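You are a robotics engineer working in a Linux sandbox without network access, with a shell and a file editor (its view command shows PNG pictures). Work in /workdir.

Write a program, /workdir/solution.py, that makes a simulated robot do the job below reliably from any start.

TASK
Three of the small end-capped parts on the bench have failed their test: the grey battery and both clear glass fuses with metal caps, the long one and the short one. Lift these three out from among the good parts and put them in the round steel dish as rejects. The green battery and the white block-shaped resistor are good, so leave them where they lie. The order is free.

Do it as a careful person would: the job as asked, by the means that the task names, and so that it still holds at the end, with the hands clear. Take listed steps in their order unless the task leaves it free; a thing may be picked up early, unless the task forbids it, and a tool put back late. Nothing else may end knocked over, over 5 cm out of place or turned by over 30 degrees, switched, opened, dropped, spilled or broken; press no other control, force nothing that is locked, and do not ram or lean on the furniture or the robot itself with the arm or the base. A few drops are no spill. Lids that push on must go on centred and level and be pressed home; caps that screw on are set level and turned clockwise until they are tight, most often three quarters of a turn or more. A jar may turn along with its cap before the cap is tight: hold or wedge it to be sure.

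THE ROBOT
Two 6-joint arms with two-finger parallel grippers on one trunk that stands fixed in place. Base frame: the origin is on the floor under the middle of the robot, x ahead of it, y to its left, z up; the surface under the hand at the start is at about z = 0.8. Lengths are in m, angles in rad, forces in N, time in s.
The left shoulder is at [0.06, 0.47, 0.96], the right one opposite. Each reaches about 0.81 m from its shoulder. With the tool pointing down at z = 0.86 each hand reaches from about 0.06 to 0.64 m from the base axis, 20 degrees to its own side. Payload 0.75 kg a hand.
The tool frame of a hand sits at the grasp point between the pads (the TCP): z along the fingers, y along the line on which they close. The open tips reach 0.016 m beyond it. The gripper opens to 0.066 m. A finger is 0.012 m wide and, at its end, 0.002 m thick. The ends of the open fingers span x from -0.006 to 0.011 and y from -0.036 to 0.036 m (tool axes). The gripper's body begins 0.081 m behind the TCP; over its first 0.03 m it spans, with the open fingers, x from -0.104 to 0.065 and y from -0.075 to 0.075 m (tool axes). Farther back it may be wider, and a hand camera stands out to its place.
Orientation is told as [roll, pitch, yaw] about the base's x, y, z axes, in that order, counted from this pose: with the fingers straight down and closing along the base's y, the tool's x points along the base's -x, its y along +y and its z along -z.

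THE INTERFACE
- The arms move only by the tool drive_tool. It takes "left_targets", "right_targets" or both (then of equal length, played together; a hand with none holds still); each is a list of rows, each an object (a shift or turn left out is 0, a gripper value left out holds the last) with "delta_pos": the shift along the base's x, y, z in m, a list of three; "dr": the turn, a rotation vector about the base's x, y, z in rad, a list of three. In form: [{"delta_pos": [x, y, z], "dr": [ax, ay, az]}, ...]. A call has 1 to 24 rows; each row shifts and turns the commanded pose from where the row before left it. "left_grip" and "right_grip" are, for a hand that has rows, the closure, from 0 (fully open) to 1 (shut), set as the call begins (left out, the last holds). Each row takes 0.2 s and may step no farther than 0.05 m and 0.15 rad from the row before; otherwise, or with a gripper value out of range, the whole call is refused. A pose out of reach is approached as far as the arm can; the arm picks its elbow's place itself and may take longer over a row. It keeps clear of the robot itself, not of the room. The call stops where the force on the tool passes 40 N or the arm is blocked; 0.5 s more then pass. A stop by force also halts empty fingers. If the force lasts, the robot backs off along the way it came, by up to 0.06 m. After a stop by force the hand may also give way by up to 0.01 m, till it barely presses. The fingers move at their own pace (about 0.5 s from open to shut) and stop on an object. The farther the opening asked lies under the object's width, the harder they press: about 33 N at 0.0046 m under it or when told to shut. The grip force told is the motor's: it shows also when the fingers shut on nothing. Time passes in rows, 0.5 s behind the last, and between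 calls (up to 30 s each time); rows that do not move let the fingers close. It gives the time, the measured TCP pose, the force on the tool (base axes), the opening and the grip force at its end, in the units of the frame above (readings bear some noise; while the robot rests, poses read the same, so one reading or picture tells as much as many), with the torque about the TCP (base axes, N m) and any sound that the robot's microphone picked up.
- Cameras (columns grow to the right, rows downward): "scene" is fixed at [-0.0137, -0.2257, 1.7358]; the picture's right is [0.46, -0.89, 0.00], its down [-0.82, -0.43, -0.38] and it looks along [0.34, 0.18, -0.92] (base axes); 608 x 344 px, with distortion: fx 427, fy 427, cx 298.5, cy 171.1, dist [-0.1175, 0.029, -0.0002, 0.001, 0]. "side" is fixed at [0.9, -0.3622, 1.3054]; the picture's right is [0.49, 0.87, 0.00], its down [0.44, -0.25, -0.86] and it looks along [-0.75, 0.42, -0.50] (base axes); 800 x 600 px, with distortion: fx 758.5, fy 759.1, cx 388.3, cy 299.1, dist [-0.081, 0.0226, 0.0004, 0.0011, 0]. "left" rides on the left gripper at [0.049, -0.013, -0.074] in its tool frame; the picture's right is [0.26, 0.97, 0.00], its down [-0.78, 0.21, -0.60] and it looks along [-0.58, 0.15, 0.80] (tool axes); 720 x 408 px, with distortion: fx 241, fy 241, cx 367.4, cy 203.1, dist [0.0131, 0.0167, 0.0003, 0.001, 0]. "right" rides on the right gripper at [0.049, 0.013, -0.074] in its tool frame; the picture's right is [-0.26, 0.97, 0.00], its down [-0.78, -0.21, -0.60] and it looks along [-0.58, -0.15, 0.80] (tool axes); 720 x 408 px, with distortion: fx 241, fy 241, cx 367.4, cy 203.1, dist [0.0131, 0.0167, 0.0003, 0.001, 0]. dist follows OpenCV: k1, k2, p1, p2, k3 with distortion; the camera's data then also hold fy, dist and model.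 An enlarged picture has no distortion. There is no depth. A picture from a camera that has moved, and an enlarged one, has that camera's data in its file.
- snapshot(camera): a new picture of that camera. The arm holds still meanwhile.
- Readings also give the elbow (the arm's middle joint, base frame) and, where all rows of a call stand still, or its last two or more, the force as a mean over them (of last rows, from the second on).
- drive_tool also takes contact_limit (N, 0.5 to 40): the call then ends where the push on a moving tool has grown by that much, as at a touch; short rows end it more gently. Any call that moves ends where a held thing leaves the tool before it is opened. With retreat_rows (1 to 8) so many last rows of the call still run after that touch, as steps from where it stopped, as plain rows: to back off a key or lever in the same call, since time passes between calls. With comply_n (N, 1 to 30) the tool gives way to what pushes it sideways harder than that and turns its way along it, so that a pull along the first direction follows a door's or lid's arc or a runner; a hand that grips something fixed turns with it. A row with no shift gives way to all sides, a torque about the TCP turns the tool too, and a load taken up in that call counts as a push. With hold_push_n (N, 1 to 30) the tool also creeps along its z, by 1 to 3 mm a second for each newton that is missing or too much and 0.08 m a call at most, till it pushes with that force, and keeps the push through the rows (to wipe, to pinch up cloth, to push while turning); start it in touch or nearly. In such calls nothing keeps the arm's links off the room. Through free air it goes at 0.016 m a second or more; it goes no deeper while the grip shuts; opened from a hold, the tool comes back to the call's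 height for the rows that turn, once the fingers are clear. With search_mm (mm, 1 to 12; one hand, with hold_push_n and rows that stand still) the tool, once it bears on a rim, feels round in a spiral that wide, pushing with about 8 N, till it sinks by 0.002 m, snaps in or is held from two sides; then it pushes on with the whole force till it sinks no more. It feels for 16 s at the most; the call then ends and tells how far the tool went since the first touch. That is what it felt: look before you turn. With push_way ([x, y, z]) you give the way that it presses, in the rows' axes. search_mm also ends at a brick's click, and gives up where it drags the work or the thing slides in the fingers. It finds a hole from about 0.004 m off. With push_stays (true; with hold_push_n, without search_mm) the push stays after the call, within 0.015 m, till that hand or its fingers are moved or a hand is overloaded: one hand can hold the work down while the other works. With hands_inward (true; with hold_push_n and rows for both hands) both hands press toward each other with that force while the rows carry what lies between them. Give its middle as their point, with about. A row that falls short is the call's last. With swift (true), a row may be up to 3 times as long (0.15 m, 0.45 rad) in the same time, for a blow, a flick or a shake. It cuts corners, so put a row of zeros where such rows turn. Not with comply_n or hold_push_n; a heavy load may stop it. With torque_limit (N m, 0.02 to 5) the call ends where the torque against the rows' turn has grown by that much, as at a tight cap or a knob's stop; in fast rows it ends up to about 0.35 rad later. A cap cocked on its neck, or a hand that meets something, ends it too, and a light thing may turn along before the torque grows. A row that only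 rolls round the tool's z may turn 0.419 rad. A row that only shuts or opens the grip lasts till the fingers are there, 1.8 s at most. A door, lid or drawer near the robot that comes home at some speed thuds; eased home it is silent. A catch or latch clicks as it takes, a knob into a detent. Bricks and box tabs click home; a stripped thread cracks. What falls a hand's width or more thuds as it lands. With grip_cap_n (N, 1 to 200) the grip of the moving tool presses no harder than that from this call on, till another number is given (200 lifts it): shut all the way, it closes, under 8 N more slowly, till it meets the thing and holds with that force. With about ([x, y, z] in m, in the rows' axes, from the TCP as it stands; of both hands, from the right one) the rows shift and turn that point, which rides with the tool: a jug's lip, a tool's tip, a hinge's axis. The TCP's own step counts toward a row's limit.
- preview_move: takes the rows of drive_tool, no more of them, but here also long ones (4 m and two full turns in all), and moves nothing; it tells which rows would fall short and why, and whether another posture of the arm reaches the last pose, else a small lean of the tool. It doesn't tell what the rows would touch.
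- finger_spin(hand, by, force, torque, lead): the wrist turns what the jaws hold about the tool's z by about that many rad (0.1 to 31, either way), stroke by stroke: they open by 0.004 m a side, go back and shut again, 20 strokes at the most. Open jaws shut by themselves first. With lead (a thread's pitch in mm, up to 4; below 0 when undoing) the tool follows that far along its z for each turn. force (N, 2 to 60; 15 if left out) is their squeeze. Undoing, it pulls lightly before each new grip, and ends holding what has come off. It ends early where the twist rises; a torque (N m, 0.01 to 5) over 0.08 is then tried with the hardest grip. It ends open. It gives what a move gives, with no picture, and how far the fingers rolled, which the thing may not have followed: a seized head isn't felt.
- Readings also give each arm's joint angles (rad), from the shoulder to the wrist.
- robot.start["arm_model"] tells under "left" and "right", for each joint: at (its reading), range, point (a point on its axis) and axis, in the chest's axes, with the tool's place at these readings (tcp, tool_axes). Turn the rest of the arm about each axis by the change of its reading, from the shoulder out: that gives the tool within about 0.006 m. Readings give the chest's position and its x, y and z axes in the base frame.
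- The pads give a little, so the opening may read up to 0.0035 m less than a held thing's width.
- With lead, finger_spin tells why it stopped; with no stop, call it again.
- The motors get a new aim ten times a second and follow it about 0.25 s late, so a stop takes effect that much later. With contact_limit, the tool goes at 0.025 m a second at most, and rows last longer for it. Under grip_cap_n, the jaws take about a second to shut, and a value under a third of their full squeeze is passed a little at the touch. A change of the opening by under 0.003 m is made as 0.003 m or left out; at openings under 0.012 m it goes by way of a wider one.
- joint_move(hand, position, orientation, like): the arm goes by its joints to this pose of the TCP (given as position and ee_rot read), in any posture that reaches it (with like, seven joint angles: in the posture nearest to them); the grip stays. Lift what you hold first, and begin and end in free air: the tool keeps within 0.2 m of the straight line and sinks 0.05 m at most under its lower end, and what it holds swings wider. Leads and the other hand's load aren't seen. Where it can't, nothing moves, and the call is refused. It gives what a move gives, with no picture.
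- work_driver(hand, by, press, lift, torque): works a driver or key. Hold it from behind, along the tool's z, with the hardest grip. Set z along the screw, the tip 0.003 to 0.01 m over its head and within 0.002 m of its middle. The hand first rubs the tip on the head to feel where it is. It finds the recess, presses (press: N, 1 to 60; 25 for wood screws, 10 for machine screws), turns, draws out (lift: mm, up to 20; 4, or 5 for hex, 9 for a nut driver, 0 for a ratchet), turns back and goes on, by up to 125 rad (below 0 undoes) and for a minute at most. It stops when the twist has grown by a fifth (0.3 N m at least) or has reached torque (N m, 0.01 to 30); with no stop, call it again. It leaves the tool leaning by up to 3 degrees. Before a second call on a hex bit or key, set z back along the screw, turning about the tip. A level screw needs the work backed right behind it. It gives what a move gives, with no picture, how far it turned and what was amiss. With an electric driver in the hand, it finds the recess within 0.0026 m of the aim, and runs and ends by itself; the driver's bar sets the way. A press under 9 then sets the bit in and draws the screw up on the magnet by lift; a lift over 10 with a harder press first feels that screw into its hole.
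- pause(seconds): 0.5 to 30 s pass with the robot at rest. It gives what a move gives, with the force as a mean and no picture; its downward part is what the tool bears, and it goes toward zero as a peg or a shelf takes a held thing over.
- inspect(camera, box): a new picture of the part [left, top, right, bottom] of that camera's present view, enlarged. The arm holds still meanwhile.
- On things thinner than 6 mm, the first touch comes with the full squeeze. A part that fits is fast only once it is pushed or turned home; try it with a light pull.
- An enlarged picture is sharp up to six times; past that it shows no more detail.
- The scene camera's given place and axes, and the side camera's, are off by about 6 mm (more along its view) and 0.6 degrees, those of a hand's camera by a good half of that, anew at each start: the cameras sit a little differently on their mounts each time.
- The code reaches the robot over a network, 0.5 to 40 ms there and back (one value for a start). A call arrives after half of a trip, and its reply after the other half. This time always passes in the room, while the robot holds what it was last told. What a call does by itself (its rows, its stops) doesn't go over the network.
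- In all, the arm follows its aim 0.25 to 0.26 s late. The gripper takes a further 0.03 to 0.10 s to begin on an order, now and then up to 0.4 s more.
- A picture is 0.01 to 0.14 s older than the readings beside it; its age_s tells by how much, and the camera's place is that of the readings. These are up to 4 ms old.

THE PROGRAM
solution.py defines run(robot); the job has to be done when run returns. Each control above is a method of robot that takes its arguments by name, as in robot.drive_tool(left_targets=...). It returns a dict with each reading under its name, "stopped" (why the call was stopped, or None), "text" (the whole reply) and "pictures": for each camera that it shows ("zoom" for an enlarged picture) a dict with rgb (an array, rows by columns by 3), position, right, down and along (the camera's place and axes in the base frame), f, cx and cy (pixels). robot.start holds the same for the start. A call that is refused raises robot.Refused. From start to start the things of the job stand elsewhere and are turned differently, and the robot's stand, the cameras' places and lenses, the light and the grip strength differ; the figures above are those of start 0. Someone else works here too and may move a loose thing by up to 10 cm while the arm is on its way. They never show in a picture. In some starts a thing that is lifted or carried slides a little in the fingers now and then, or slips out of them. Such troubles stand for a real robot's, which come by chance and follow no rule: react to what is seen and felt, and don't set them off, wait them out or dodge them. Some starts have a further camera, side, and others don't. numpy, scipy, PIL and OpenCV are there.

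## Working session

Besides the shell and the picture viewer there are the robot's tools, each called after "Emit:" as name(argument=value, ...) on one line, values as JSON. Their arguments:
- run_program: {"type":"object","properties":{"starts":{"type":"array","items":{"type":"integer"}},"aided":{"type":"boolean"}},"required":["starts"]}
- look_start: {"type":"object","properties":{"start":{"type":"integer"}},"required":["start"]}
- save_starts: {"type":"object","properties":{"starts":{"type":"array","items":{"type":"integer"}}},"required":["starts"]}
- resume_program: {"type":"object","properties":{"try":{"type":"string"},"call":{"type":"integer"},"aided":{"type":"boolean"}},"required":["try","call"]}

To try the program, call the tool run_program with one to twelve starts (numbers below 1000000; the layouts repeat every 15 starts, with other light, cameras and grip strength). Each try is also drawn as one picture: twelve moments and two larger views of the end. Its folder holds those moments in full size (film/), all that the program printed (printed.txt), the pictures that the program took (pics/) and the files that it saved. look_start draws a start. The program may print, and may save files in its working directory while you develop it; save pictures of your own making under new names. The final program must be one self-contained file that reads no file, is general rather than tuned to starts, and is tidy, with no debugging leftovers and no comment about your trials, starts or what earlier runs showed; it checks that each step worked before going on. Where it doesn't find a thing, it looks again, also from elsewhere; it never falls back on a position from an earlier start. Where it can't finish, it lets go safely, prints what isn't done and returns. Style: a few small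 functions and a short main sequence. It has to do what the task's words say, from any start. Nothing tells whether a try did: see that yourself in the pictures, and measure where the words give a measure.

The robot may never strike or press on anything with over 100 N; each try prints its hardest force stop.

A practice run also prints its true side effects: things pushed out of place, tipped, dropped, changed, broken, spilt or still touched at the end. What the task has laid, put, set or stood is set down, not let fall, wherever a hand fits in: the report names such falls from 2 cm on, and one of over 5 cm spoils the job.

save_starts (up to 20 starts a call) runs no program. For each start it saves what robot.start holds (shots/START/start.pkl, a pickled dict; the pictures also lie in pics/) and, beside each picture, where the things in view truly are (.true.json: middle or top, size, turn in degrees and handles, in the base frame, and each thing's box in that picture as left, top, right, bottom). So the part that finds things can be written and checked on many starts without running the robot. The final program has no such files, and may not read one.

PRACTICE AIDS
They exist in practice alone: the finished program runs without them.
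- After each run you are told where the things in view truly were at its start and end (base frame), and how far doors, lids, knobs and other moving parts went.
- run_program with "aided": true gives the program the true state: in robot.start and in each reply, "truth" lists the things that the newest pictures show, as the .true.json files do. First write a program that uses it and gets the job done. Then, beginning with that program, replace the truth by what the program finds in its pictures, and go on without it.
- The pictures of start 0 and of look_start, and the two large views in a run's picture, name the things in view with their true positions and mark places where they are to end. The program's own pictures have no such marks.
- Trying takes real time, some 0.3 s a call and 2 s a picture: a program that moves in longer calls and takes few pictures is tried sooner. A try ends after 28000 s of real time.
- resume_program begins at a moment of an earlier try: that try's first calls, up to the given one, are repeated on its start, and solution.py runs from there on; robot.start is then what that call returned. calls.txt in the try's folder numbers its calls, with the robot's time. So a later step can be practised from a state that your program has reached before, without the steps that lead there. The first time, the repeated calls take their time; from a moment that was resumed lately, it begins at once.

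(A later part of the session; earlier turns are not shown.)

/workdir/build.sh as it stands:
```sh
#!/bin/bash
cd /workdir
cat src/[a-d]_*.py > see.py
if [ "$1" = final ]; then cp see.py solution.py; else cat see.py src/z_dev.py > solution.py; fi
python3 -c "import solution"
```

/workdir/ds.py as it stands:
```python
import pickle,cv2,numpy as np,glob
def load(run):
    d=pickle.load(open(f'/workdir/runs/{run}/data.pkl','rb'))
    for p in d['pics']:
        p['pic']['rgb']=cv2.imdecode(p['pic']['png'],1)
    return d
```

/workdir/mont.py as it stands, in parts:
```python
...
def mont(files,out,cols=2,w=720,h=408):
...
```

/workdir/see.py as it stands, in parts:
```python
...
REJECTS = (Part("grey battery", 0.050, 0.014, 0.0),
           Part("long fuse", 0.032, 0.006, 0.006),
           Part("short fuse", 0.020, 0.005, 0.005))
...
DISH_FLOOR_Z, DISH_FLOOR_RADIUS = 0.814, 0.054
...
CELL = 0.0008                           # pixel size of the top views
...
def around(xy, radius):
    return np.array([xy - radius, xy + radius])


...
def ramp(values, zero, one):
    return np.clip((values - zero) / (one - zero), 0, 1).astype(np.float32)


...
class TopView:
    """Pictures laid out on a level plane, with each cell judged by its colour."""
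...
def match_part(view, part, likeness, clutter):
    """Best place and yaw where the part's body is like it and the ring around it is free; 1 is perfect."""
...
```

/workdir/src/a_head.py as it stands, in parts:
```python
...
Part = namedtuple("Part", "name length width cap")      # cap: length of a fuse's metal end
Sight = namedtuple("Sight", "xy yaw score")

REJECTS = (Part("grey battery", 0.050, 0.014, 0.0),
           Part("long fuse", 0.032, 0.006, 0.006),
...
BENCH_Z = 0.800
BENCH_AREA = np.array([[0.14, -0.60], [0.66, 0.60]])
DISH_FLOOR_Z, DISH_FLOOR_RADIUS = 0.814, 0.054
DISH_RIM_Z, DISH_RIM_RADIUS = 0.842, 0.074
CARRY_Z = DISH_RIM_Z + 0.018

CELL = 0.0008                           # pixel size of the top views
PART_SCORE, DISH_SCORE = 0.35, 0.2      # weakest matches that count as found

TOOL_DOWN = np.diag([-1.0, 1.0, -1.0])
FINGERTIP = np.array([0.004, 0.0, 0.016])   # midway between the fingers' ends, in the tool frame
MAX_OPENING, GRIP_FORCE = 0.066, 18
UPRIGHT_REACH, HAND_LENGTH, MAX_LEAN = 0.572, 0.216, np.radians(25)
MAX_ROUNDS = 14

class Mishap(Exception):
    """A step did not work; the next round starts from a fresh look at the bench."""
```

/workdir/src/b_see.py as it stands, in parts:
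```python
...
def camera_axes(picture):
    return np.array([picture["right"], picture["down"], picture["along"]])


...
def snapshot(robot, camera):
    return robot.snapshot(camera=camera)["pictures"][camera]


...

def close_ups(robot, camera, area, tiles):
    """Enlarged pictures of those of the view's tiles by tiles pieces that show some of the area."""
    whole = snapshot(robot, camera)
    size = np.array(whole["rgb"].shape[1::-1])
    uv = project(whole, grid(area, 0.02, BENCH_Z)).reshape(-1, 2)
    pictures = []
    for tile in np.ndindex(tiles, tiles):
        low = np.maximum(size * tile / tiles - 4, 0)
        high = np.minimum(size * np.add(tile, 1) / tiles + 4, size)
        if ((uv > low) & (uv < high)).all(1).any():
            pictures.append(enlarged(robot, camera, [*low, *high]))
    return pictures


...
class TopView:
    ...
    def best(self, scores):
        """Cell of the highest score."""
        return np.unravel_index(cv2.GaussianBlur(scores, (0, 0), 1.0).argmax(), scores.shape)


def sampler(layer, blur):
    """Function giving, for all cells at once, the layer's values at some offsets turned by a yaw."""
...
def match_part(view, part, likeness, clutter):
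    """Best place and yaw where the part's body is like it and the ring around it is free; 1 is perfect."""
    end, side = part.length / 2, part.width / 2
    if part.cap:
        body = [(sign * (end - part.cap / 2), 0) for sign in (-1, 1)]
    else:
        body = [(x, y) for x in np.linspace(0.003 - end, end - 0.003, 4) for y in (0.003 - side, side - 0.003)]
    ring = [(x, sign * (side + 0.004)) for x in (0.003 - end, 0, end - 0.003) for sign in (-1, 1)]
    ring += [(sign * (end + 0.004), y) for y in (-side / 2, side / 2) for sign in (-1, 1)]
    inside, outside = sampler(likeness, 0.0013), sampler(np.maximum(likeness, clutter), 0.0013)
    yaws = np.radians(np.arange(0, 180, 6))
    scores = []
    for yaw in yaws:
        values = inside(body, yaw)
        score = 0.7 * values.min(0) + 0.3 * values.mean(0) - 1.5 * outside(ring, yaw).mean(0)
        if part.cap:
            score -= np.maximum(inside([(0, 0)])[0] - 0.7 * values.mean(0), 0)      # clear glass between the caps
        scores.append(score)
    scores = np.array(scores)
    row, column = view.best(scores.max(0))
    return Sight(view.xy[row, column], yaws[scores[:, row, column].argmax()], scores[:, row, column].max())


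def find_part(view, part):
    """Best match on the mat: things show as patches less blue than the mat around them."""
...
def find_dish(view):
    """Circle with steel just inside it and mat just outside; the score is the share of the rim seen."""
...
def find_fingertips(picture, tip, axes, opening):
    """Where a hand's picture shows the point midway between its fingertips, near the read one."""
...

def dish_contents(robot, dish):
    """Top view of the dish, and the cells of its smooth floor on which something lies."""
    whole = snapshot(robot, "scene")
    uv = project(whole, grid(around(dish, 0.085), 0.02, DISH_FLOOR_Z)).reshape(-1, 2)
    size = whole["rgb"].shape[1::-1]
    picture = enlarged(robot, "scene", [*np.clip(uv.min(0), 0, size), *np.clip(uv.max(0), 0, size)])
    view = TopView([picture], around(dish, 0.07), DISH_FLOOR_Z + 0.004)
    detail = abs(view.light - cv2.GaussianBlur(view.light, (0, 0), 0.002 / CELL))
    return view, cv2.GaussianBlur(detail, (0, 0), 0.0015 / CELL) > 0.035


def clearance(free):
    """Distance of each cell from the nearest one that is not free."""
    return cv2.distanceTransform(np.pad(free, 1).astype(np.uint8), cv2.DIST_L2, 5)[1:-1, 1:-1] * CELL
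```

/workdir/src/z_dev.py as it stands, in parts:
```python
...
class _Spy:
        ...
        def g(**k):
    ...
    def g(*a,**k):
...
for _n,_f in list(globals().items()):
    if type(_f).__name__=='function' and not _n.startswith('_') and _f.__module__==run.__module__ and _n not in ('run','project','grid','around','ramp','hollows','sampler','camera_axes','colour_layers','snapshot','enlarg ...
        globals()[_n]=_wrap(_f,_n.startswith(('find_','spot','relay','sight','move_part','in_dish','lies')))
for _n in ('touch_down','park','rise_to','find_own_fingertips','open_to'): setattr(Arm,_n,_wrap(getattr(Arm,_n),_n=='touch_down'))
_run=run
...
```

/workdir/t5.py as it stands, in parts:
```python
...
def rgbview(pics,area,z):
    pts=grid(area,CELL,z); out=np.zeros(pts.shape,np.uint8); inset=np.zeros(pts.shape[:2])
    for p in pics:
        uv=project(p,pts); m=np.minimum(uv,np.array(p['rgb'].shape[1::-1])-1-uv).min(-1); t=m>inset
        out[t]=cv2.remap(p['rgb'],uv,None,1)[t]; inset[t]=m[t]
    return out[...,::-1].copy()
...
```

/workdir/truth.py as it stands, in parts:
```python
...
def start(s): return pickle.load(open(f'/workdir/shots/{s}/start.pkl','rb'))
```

View /workdir/v/m.png

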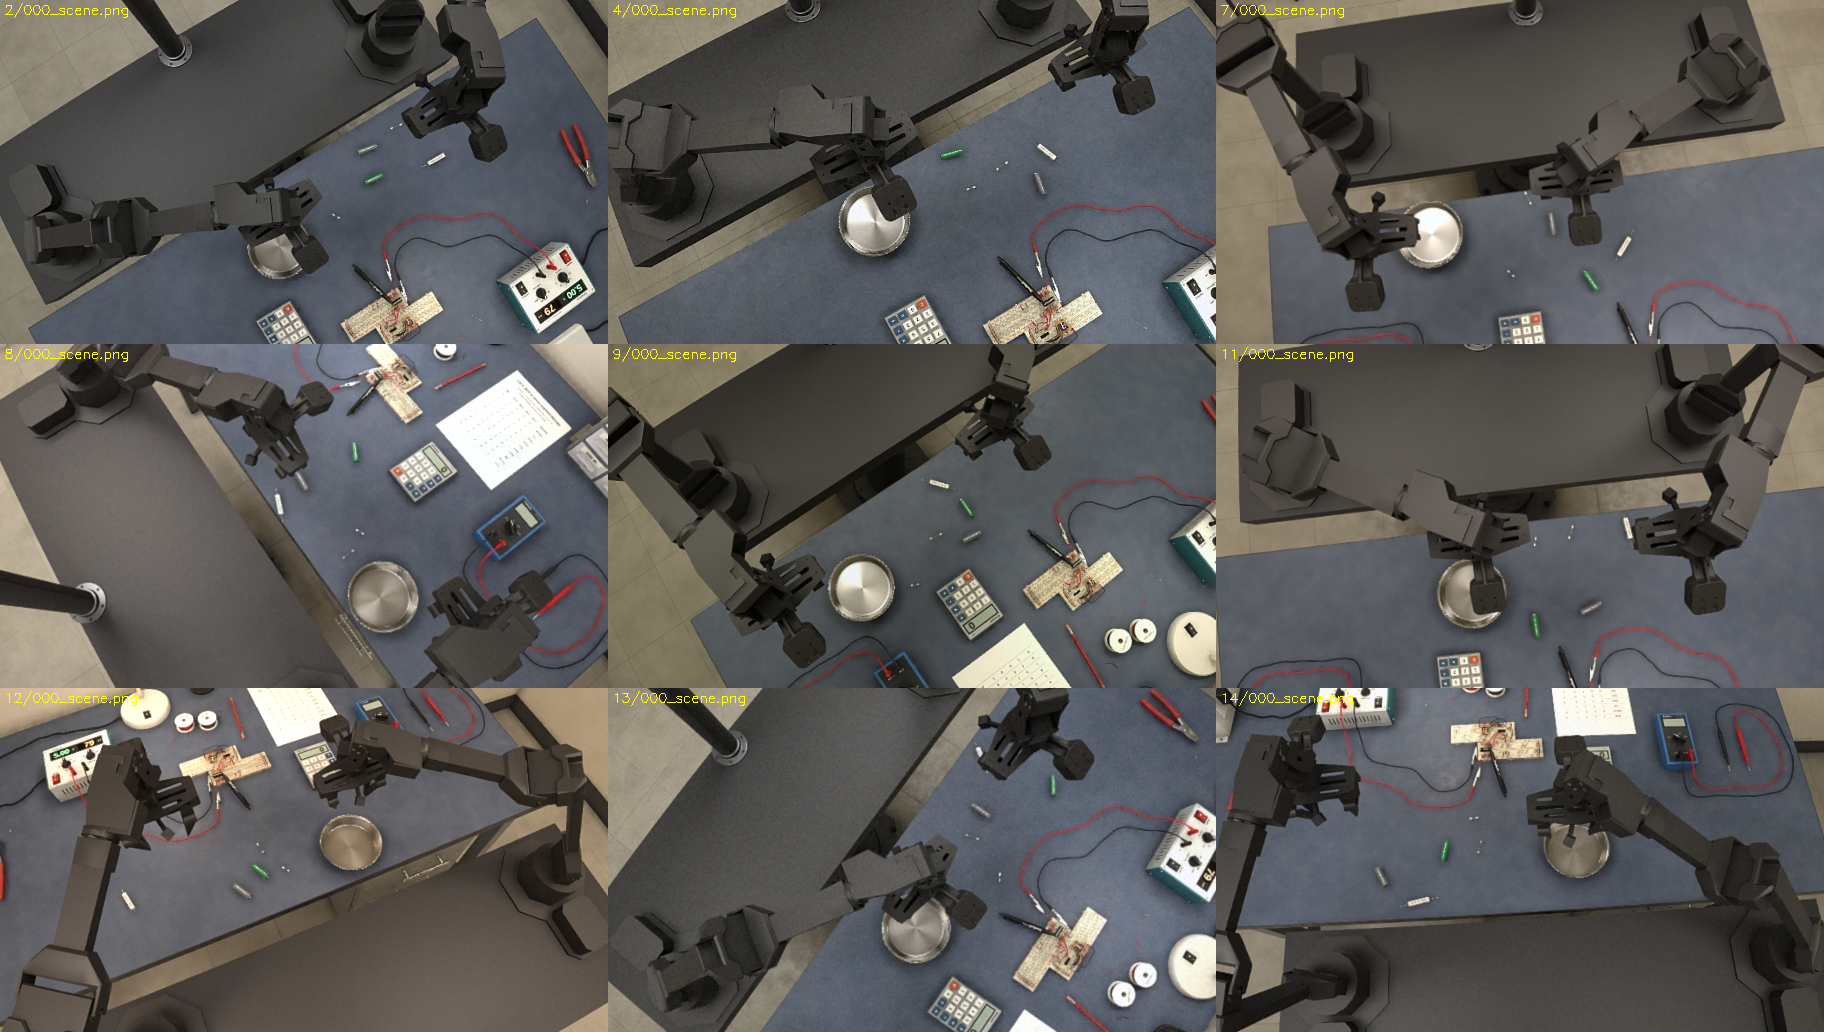

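```bash
cd /workdir && cat > t6.py <<'E'
from ds import *; from mont import mont; from see import *; from t5 import rgbview,g
import sys,glob,os
from scipy.ndimage import median_filter
N={'grey battery':'grey penlight cell','long fuse':'long glass fuse','short fuse':'short glass fuse'}
ims=[]
for run in ['004_start0','004_start3','004_start5','004_start6']:
    d=load(run); P=[(i,p) for i,p in enumerate(d['pics']) if 'dish_contents' in p['tag'] and p['zoom']]
    last=None
    for i,p in P:
        e=[e for e in d['ev'] if e['f']=='find_dish' and e['stack'][0]=='survey' and e['npic']<=i][-1]; dish=e['res'][0]
        T=p['truth']; c=np.array(T['steel parts dish']['centre'][:2])
        ins=[np.linalg.norm(np.array(T[N[q.name]]['centre'][:2])-c)<0.06 for q in REJECTS]
        if ins==last: continue
        last=ins
        v=TopView([p['pic']],around(dish,0.07),DISH_FLOOR_Z+0.004)
        def off(l,w): return abs(l-median_filter(l,int(w/CELL)))
        fine=cv2.GaussianBlur(off(v.light,0.010),(0,0),1.0)
        coarse=cv2.GaussianBlur(off(v.light,0.03)+2*off(v.blueness,0.03),(0,0),1.0)
        o=[]
        for q,isin in zip(REJECTS,ins):
            like=ramp(fine,0.03,0.13) if q.cap else ramp(coarse,0.1,0.25)
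            s=match_part(v,q,like*(np.linalg.norm(v.xy-dish,axis=-1)<0.06),0*like)
            o.append('%s %.2f d%.0f'%('IN ' if isin else 'out',s.score,1e3*np.linalg.norm(s.xy-dish-(np.array(T[N[q.name]]['centre'][:2])-c))))
        print(run,' | '.join(o))
    ims+=[rgbview([p['pic']],around(dish,0.07),0.818),g(ramp(fine,0.03,0.13)),g(ramp(coarse,0.1,0.25))]
mont(ims,'v/m.png',6,240,240)
E
python3 t6.py
```

```text
004_start0 out 0.03 d212 | out 0.13 d241 | out 0.15 d199
004_start0 IN  0.40 d3 | out 0.55 d213 | out 0.61 d226
004_start0 IN  0.39 d1 | IN  0.80 d2 | out 0.55 d225
004_start0 IN  0.37 d1 | IN  0.81 d2 | IN  0.89 d1
004_start3 out 0.09 d357 | out 0.54 d152 | out 0.37 d210
004_start3 IN  0.30 d3 | out 0.67 d125 | out 0.55 d167
004_start3 IN  0.33 d3 | IN  0.86 d5 | out 0.57 d155
004_start3 IN  0.27 d3 | IN  0.90 d5 | IN  0.65 d6
004_start5 out 0.08 d342 | out 0.47 d215 | out 0.28 d134
004_start5 out 0.09 d343 | IN  0.90 d2 | out 0.25 d149
004_start5 out 0.11 d322 | IN  0.90 d3 | IN  0.93 d3
004_start5 IN  0.37 d9 | IN  0.89 d4 | IN  0.93 d4
004_start6 out 0.08 d435 | out 0.43 d254 | out 0.29 d130
004_start6 out 0.11 d439 | out 0.62 d249 | IN  0.89 d2
004_start6 IN  0.65 d3 | out 0.64 d249 | IN  0.90 d2
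004_start6 IN  0.64 d4 | IN  0.86 d1 | IN  0.87 d1
```

View /workdir/v/m.png

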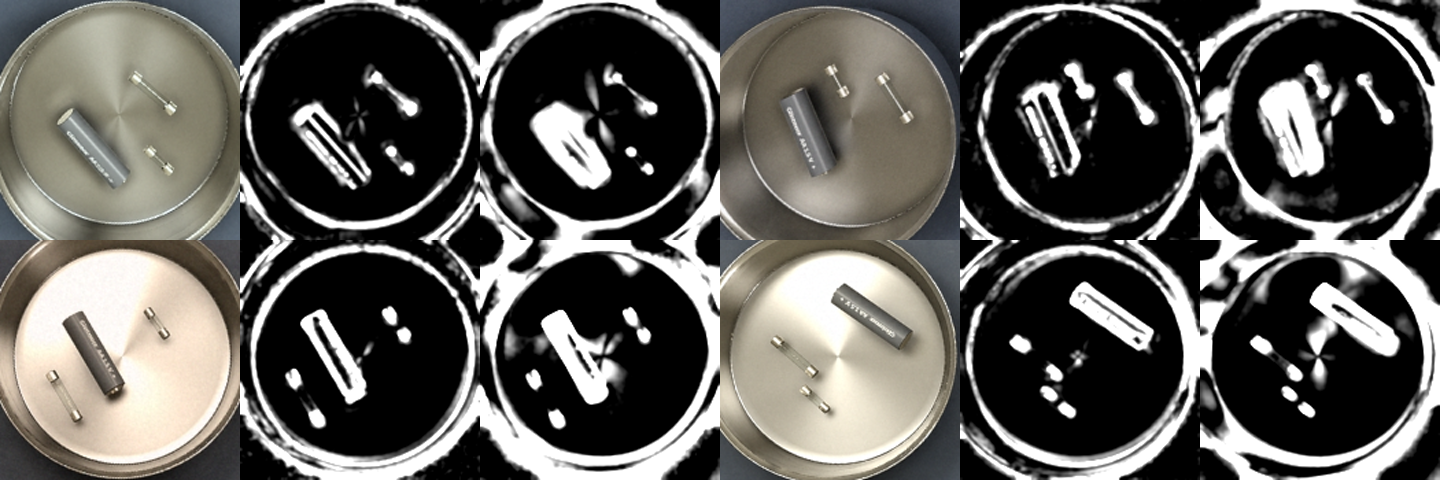

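```bash
cd /workdir && cp -r src src_v1 && python3 - <<'E'
import re
s=open('src/a_head.py').read()
s=s.replace('''Sight = namedtuple("Sight", "xy yaw score")
''','''Sight = namedtuple("Sight", "xy yaw score")
Scene = namedtuple("Scene", "pictures bench dish")
''')
s=s.replace('''CARRY_Z = DISH_RIM_Z + 0.018
''','''CARRY_Z = DISH_RIM_Z + 0.018
SEARCH_Z = BENCH_Z + 0.12
SEARCH_PLACES = np.array([(x, y) for y in np.linspace(0.45, -0.45, 6) for x in (0.28, 0.39, 0.5)])
''')
s=s.replace('''PART_SCORE, DISH_SCORE = 0.35, 0.2      # weakest matches that count as found
''','''SURE_PART, SURE_DISH = 0.65, 0.45       # weakest matches that count as found
NEAR_PART, NEAR_DISH = 0.35, 0.2        # the same from close by, where the fingers hide some of the thing
''')
s=s.replace("MAX_ROUNDS = 14","MAX_ROUNDS = 18")
open('src/a_head.py','w').write(s)

s=open('src/b_see.py').read()
a=s.index('def dish_contents'); b=s.index('def clearance')
s=s[:a]+'''def dish_floor(pictures, dish):
    return TopView(pictures, around(dish, DISH_FLOOR_RADIUS + 0.008), DISH_FLOOR_Z + 0.004)


def detail(values):
    """Cells with fine structure, which the dish's smooth floor lacks."""
    fine = abs(values - cv2.GaussianBlur(values, (0, 0), 0.002 / CELL))
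    return cv2.GaussianBlur(fine, (0, 0), 0.0015 / CELL) > 0.035


def something_new_in_dish(before, after):
    old, new = (dish_floor(scene.pictures, after.dish) for scene in (before, after))
    inside = np.linalg.norm(new.xy - after.dish, axis=-1) < DISH_FLOOR_RADIUS + 0.008
    return (detail(new.light - old.light) & inside).sum() * CELL ** 2 > 3e-5


'''+s[b:]
s=s.replace('''    inside, outside = sampler(likeness, 0.0013), sampler(np.maximum(likeness, clutter), 0.0013)
''','''    inside, outside = sampler(likeness, 0.0013), sampler(np.maximum(likeness, clutter), 0.0013)
''')
open('src/b_see.py','w').write(s)
E
cat > src/c_move.py <<'E'


# ---------------------------------------------------------------- moving

class Arm:
    """One arm, steered by its readings because its soft joints do not stop where they are told."""

    def __init__(self, robot, side):
        self.robot, self.side, self.reading = robot, side, robot.start
        self.shoulder = np.array(robot.start["arm_model"][side]["point"][1][:2])
        self.lag = np.zeros(3)          # what was commanded and has not been followed
        self.tip_in_camera = None
        self.load = None                # the part last gripped and where it lay

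    def read(self, name):
        return np.array(self.reading[f"{self.side}_{name}"])

    @property
    def axes(self):
        return Rotation.from_euler("xyz", self.read("ee_rot")).as_matrix() @ TOOL_DOWN

    @property
    def tip(self):
        return self.read("position") + self.axes @ FINGERTIP

    @property
    def push(self):
        return self.read("wrist_force")[2]

    def holds(self, part):
        return max(part.width - 0.005, 0.0015) < self.read("opening") < part.width + 0.004

    def bearing(self, xy):
        return np.arctan2(*(xy - self.shoulder)[::-1])

    def lean(self, xy):
        """How far the tool has to lean outward to reach this place."""
        beyond = np.linalg.norm(xy - self.shoulder, axis=-1) - UPRIGHT_REACH
        return np.arcsin(np.clip(beyond / HAND_LENGTH, 0, 1))

    def axes_at(self, xy, yaw):
        """Tool axes for this place, with the fingers closing across the yaw."""
        bearing = self.bearing(xy)
        yaw = bearing + (yaw - bearing + np.pi / 2) % np.pi - np.pi / 2
        lean = Rotation.from_rotvec(min(self.lean(xy), MAX_LEAN) * np.array([np.sin(bearing), -np.cos(bearing), 0]))
        return (lean * Rotation.from_euler("z", yaw)).as_matrix() @ TOOL_DOWN

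    def drive(self, shift=(0, 0, 0), turn=(0, 0, 0), speed=0.05, **options):
        rows = int(np.clip(np.ceil(max(np.linalg.norm(shift) / (0.2 * speed), np.linalg.norm(turn) / 0.13)), 1, 24))
        row = {"delta_pos": (np.array(shift) / rows).tolist(), "dr": (np.array(turn) / rows).tolist()}
        aim = self.read("position") + self.lag + shift
        self.reading = self.robot.drive_tool(**{f"{self.side}_targets": [row] * rows}, **options)
        if self.reading["stopped"]:
            self.lag = np.zeros(3)
            raise Mishap(f"{self.side} arm: {self.reading['stopped']}")
        self.lag = np.clip(aim - self.read("position"), -0.04, 0.04)

    def open_to(self, opening):
        self.drive(**{f"{self.side}_grip": 1 - opening / MAX_OPENING}, grip_cap_n=GRIP_FORCE)

    def step_to(self, tip, axes, speed):
        shift = np.array(tip) - axes @ FINGERTIP - self.read("position")
        if np.linalg.norm(shift[:2]) > 0.06:        # on a long way the arm catches up, but for its sag
            shift += (0, 0, SAG) - self.lag
        self.drive(shift, Rotation.from_matrix(axes @ self.axes.T).as_rotvec(), speed)

    def move_to(self, tip, axes, within=0.003, speed=0.05, tries=5):
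        for _ in range(tries):
            self.step_to(tip, axes, speed)
            if np.linalg.norm(self.tip - tip) < within:
                return
        if np.linalg.norm(self.tip - tip) > within + 0.015:
            raise Mishap(f"the {self.side} arm does not get to its place")

    def rise_to(self, z):
        if self.tip[2] < z - 0.004:
            self.move_to([*self.tip[:2], z], self.axes, within=0.005)

    def hover(self, xy, yaw, z):
        self.move_to([*xy, z], self.axes_at(xy, yaw), within=0.03, speed=0.17)

    def touch_down(self, xy, axes, surface):
        """Sink in short steps until the hand meets something, then ease off; tells whether that was the surface."""
        free_pushes, pending, landed = [], 0.0, False
        while not landed and self.tip[2] > surface - 0.012 and pending < 0.032 and self.push < MAX_PUSH:
            height = self.tip[2]
            step = 0.005 if height > surface + 0.011 else 0.003
            self.step_to([*(xy + self.tip[:2]) / 2, height - step], axes, 0.025)
            sunk = height - self.tip[2]
            if sunk > 0.4 * step:
                free_pushes, pending = free_pushes + [self.push], 0.0
            else:
                pending += step - sunk
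                firm = self.push > np.median(free_pushes or 8) + 4
                landed = self.tip[2] < surface + 0.007 and (firm or pending > 0.008)
        self.ease_off(pending)
        return surface - 0.012 < self.tip[2] < surface + 0.008

    def ease_off(self, pending):
        """Take the push off the surface without lifting, so that the fingers can slide on it."""
        height = self.tip[2]
        for rise in (pending + 0.002, 0.003, 0.003, 0.003):
            if self.push > 1 and self.tip[2] < height + 0.0004:
                self.drive((0, 0, rise))

    def park(self):
        """Go out to the side, clear of the fixed camera's view."""
        place = [0.3, self.shoulder[1] * 1.3, 1.03]
        if np.linalg.norm(self.tip - place) > 0.05:
            self.rise_to(CARRY_Z + 0.02)
            self.move_to(place, TOOL_DOWN, within=0.04, speed=0.2)

    def find_own_fingertips(self):
        """Learn where the fingertips are for the hand's camera, which sits a little differently each time."""
        self.open_to(0.03)
        self.drive()
        picture = snapshot(self.robot, self.side)
        seen = find_fingertips(picture, self.tip, self.axes, self.read("opening"))
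        self.tip_in_camera = camera_axes(picture) @ (seen - picture["position"])

    def look(self, xy, radius, z):
        """Top view from the hand's camera, shifted so that the fingertips it shows lie where they are read."""
        picture = dict(snapshot(self.robot, self.side))
        picture["position"] = self.tip - self.tip_in_camera @ camera_axes(picture)
        return TopView([picture], around(xy, radius), z)
E
sed -i 's/^MAX_OPENING, GRIP_FORCE = 0.066, 18/MAX_OPENING, GRIP_FORCE, MAX_PUSH, SAG = 0.066, 18, 24, 0.008/' src/a_head.py
cat > src/d_job.py <<'E'


# ---------------------------------------------------------------- picking and placing

def sight_from_hand(arm, part, xy, radius):
    sight = find_part(arm.look(xy, radius + part.length / 2, BENCH_Z + part.width / 2), part)
    return sight if sight.score > NEAR_PART else None


def line_up(arm, part, sight):
    """Come down over the part in stages, looking each time, until it lies right under the open fingers."""
    lowest = BENCH_Z + part.width + 0.01
    arm.open_to(MAX_OPENING)
    arm.hover(sight.xy, sight.yaw, CARRY_Z + 0.05)
    for height in (CARRY_Z + 0.015, lowest + 0.02, lowest, lowest, lowest):
        arm.move_to([*sight.xy, height], arm.axes_at(sight.xy, sight.yaw), tries=3)
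        sight = sight_from_hand(arm, part, sight.xy, 0.045)
        if sight is None:
            raise Mishap(f"the {part.name} is not where it was seen")
        if arm.read("opening") > part.width + 0.03:
            arm.open_to(part.width + 0.018)
        if height == lowest and np.linalg.norm(sight.xy - arm.tip[:2]) < 0.003:
            break
    if np.linalg.norm(sight.xy - arm.tip[:2]) > 0.006:
        raise Mishap(f"the fingers do not line up with the {part.name}")
    return sight


def pick_up(arm, part, sight):
    """Grip the part with the fingertips resting lightly on the bench, and lift it."""
    sight = line_up(arm, part, sight)
    if not arm.touch_down(sight.xy, arm.axes_at(sight.xy, sight.yaw), BENCH_Z):
        raise Mishap(f"the fingers do not get down beside the {part.name}")
    between = sight_from_hand(arm, part, sight.xy, 0.015)
    if between and np.linalg.norm(between.xy - arm.tip[:2]) > 0.004 + 0.15 * part.length:
        raise Mishap(f"the {part.name} is not between the fingers")
    arm.load = part, sight
    arm.open_to(0.0)
    arm.drive()
    if not arm.holds(part):
        arm.open_to(part.width + 0.018)
        raise Mishap(f"the fingers missed the {part.name}")
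    arm.rise_to(CARRY_Z)


def carry_to(arm, part, xy, yaw):
    height = CARRY_Z + part.length / 2 * np.sin(arm.lean(xy))
    arm.move_to([*xy, height], arm.axes_at(xy, yaw), within=0.005, speed=0.1)
    if not arm.holds(part):
        raise Mishap(f"the {part.name} slipped out")


def set_down(arm, part, xy, yaw, surface):
    """Lower the held part until it rests, let go and draw the fingers up."""
    axes = arm.axes_at(xy, yaw)
    arm.move_to([*xy, surface + 0.02], axes, tries=2)
    arm.touch_down(xy, axes, surface + part.length / 2 * np.sin(arm.lean(xy)))
    if arm.tip[2] > surface + 0.025:
        raise Mishap(f"something is in the way under the {part.name}")
    arm.open_to(part.width + 0.014)
    arm.load = None
    arm.rise_to(CARRY_Z + 0.02)


def carry_over_dish(arm, part, dish, offset):
    """Bring the part over its spot in the dish, making sure from there that the dish is still in place."""
    for _ in range(5):
        if arm.lean(dish + offset) > MAX_LEAN:
            break
        carry_to(arm, part, dish + offset, arm.bearing(dish))
        sight = find_dish(arm.look(dish, 0.19, DISH_RIM_Z))
        if sight.score > NEAR_DISH and np.linalg.norm(sight.xy - dish) < 0.01:
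            return sight.xy + offset
        if sight.score <= NEAR_DISH:
            sight = find_dish(TopView([snapshot(arm.robot, "scene")], BENCH_AREA, DISH_RIM_Z))
        if sight.score > NEAR_DISH:
            dish = sight.xy
    raise Mishap("the dish is not where it was seen")


def clear_hands(arms):
    """Lay a part that is still held back where it came from, and take both arms out of the way."""
    for arm in arms:
        if arm.load and arm.holds(arm.load[0]):
            part, origin = arm.load
            arm.rise_to(CARRY_Z)
            carry_to(arm, part, origin.xy, origin.yaw)
            set_down(arm, part, origin.xy, origin.yaw, BENCH_Z)
        arm.park()


# ---------------------------------------------------------------- planning

def spot_in_dish(arm, part, scene):
    """Offset from the dish's centre of the roomiest place for the part on its floor."""
    view = dish_floor(scene.pictures, scene.dish)
    off_centre = np.linalg.norm(view.xy - scene.dish, axis=-1)
    free = ~detail(view.light) & (off_centre < DISH_FLOOR_RADIUS)
    along = [(x, 0) for x in np.linspace(-part.length / 2, part.length / 2, 5)]
    room = sampler(clearance(free), 0.001)(along, arm.bearing(scene.dish)).min(0)
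    worth = np.minimum(room, 0.022) - 0.02 * arm.lean(view.xy) - 0.05 * off_centre - (off_centre > 0.033)
    return view.xy[view.best(worth)] - scene.dish


def relay_spot(bench, giver, taker):
    """Free place on the mat where one hand can leave a part for the other."""
    room = np.minimum(clearance(bench.mat > 0.3), 0.055)
    worth = room - 0.03 * giver.lean(bench.xy) - 0.1 * taker.lean(bench.xy) - 0.02 * abs(bench.xy[..., 1])
    worth -= np.maximum(giver.lean(bench.xy), taker.lean(bench.xy)) > MAX_LEAN
    return bench.xy[bench.best(worth)]


def choose_arms(arms, sight, dish):
    """The arm that picks the part up and the one that puts it in the dish; the same one where it can."""
    def effort(pair):
        picker, placer = pair
        across = abs(np.sin(sight.yaw - picker.bearing(sight.xy)))
        leans = picker.lean(sight.xy), placer.lean(dish)
        return leans[0] * (1 + 4 * across) + 0.5 * leans[1] + 0.6 * (picker is not placer) + 9 * (max(leans) > MAX_LEAN)
    return min(((picker, placer) for picker in arms for placer in arms), key=effort)


def search(arms, guess, find, z, enough):
    """Look for a thing with the hands' cameras, first at the best guess and then all over the bench."""
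    for xy in (guess, *SEARCH_PLACES):
        arm, other = sorted(arms, key=lambda arm: np.linalg.norm(xy - arm.shoulder))
        if arm.lean(xy) < MAX_LEAN:
            other.park()
            arm.open_to(MAX_OPENING)
            arm.hover(xy, 0.0, SEARCH_Z)
            sight = find(arm.look(xy, 0.16, z))
            if sight.score > enough:
                clear_hands(arms)
                return sight
    return None


# ---------------------------------------------------------------- the job

def survey(robot, arms):
    """The bench and the dish, seen with both arms out of the way."""
    clear_hands(arms)
    for arm in arms:
        if arm.tip_in_camera is None:
            arm.find_own_fingertips()
    pictures = close_ups(robot, "scene", BENCH_AREA, 4)
    dish = find_dish(TopView(pictures, BENCH_AREA, DISH_RIM_Z))
    if dish.score < SURE_DISH:
        dish = search(arms, dish.xy, find_dish, DISH_RIM_Z, SURE_DISH)
    return Scene(pictures, TopView(pictures, BENCH_AREA, BENCH_Z + 0.005), dish.xy) if dish else None


def next_reject(arms, bench, order, placed):
    """The first reject that lies on the bench, and where; those that are missing are searched for."""
    sights = {part: find_part(bench, part) for part in order}
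    for part, sight in sights.items():
        if sight.score > SURE_PART:
            return part, sight
    for part in (part for part in order if part not in placed):
        sight = search(arms, sights[part].xy, lambda view: find_part(view, part), BENCH_Z + part.width / 2, SURE_PART)
        if sight:
            return part, sight
    return None, None


def move_part(arms, scene, part, sight):
    """Take the part to the dish, or into the reach of the hand that can."""
    picker, placer = choose_arms(arms, sight, scene.dish)
    if picker is placer:
        offset = spot_in_dish(picker, part, scene)
        pick_up(picker, part, sight)
        xy = carry_over_dish(picker, part, scene.dish, offset)
        set_down(picker, part, xy, picker.bearing(xy), DISH_FLOOR_Z)
    else:
        xy = relay_spot(scene.bench, picker, placer)
        pick_up(picker, part, sight)
        carry_to(picker, part, xy, 0.0)
        set_down(picker, part, xy, 0.0, BENCH_Z)


def run(robot):
    arms = [Arm(robot, side) for side in ("left", "right")]
    placed, moves = set(), dict.fromkeys(REJECTS, 0)
    scene = part = None
    for round_ in range(MAX_ROUNDS + 1):
        try:
            before, scene = scene, survey(robot, arms)
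            if scene and part and something_new_in_dish(before, scene):
                placed.add(part)
            if scene is None or round_ == MAX_ROUNDS:
                break
            part, sight = next_reject(arms, scene.bench, sorted(REJECTS, key=lambda part: moves[part] // 3), placed)
            if part is None:
                break
            placed.discard(part)
            moves[part] += 1
            move_part(arms, scene, part, sight)
        except (Mishap, robot.Refused) as trouble:
            print(f"Looking again: {trouble}.")
    try:
        clear_hands(arms)
    except (Mishap, robot.Refused) as trouble:
        print(f"The hands are not clear: {trouble}.")
    missing = [part.name for part in REJECTS if part not in placed]
    print(f"Not done: not seen to arrive in the dish: {', '.join(missing)}." if missing
          else "The grey battery and both fuses lie in the dish.")
E
sed -i 's/return np.unravel_index(cv2.GaussianBlur(scores, (0, 0), 1.0)/return np.unravel_index(cv2.GaussianBlur(scores.astype(np.float32), (0, 0), 1.0)/' src/b_see.py
sed -i "s/'match_part','clearance')/'match_part','clearance','detail','dish_floor')/; s/'move_part','in_dish','lies'/'move_part','something','search'/; s/'touch_down','park',/'touch_down','ease_off','park',/" src/z_dev.py
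./build.sh
cat > ev.py <<'E'
# survey evaluation over all runs
from ds import *; from see import *; import sys,glob,os,copy
N={'grey battery':'grey penlight cell','long fuse':'long glass fuse','short fuse':'short glass fuse'}
def surveys(d):
    out=[]; cur=None
    for p in d['pics']:
        if p['tag'].endswith('close_ups') or p['tag']=='tile':
            if not p['zoom']: cur=None; continue
            if cur is None: cur=[]; out.append(cur)
            cur.append(p)
        else: cur=None
    return out
def runs(pat): return [r.split('/')[1] for p in pat for r in sorted(glob.glob(f'runs/{p}/data.pkl'))]
def indish(T,n): return np.linalg.norm(np.subtract(T[n]['centre'][:2],T['steel parts dish']['centre'][:2]))<0.065 and T[n]['centre'][2]>0.812
E
cat > t7.py <<'E'
from ev import *
for run in runs(sys.argv[1:]):
    d=load(run); S=surveys(d); prev=None; o=[]
    for s in S[:8]:
        T=s[-1]['truth']; pics=[p['pic'] for p in s]; n=sum(indish(T,x) for x in N.values())
        c=np.array(T['steel parts dish']['centre'][:2]); dish=find_dish(TopView(pics,around(c,0.11),DISH_RIM_Z)).xy
        if prev:
            old,new=(dish_floor(p,dish) for p in (prev[0],pics)); ins=np.linalg.norm(new.xy-dish,axis=-1)<DISH_FLOOR_RADIUS+0.008
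            o.append('%+d:%.0f'%(n-prev[1],(detail(new.light-old.light)&ins).sum()*0.64))
        prev=pics,n
    print(run,*o)
E
python3 t7.py '004*'
```

```text
004_start0 +1:1168 +1:657 +1:221
004_start3 +0:0 +1:1196 +1:533 +1:1660 +0:0 +0:0 +0:0
004_start5 +1:428 +1:1447 +0:0 +0:0 +0:0 +1:2164
004_start6 +1:194 +0:0 +1:1235 +0:0 +1:251
```

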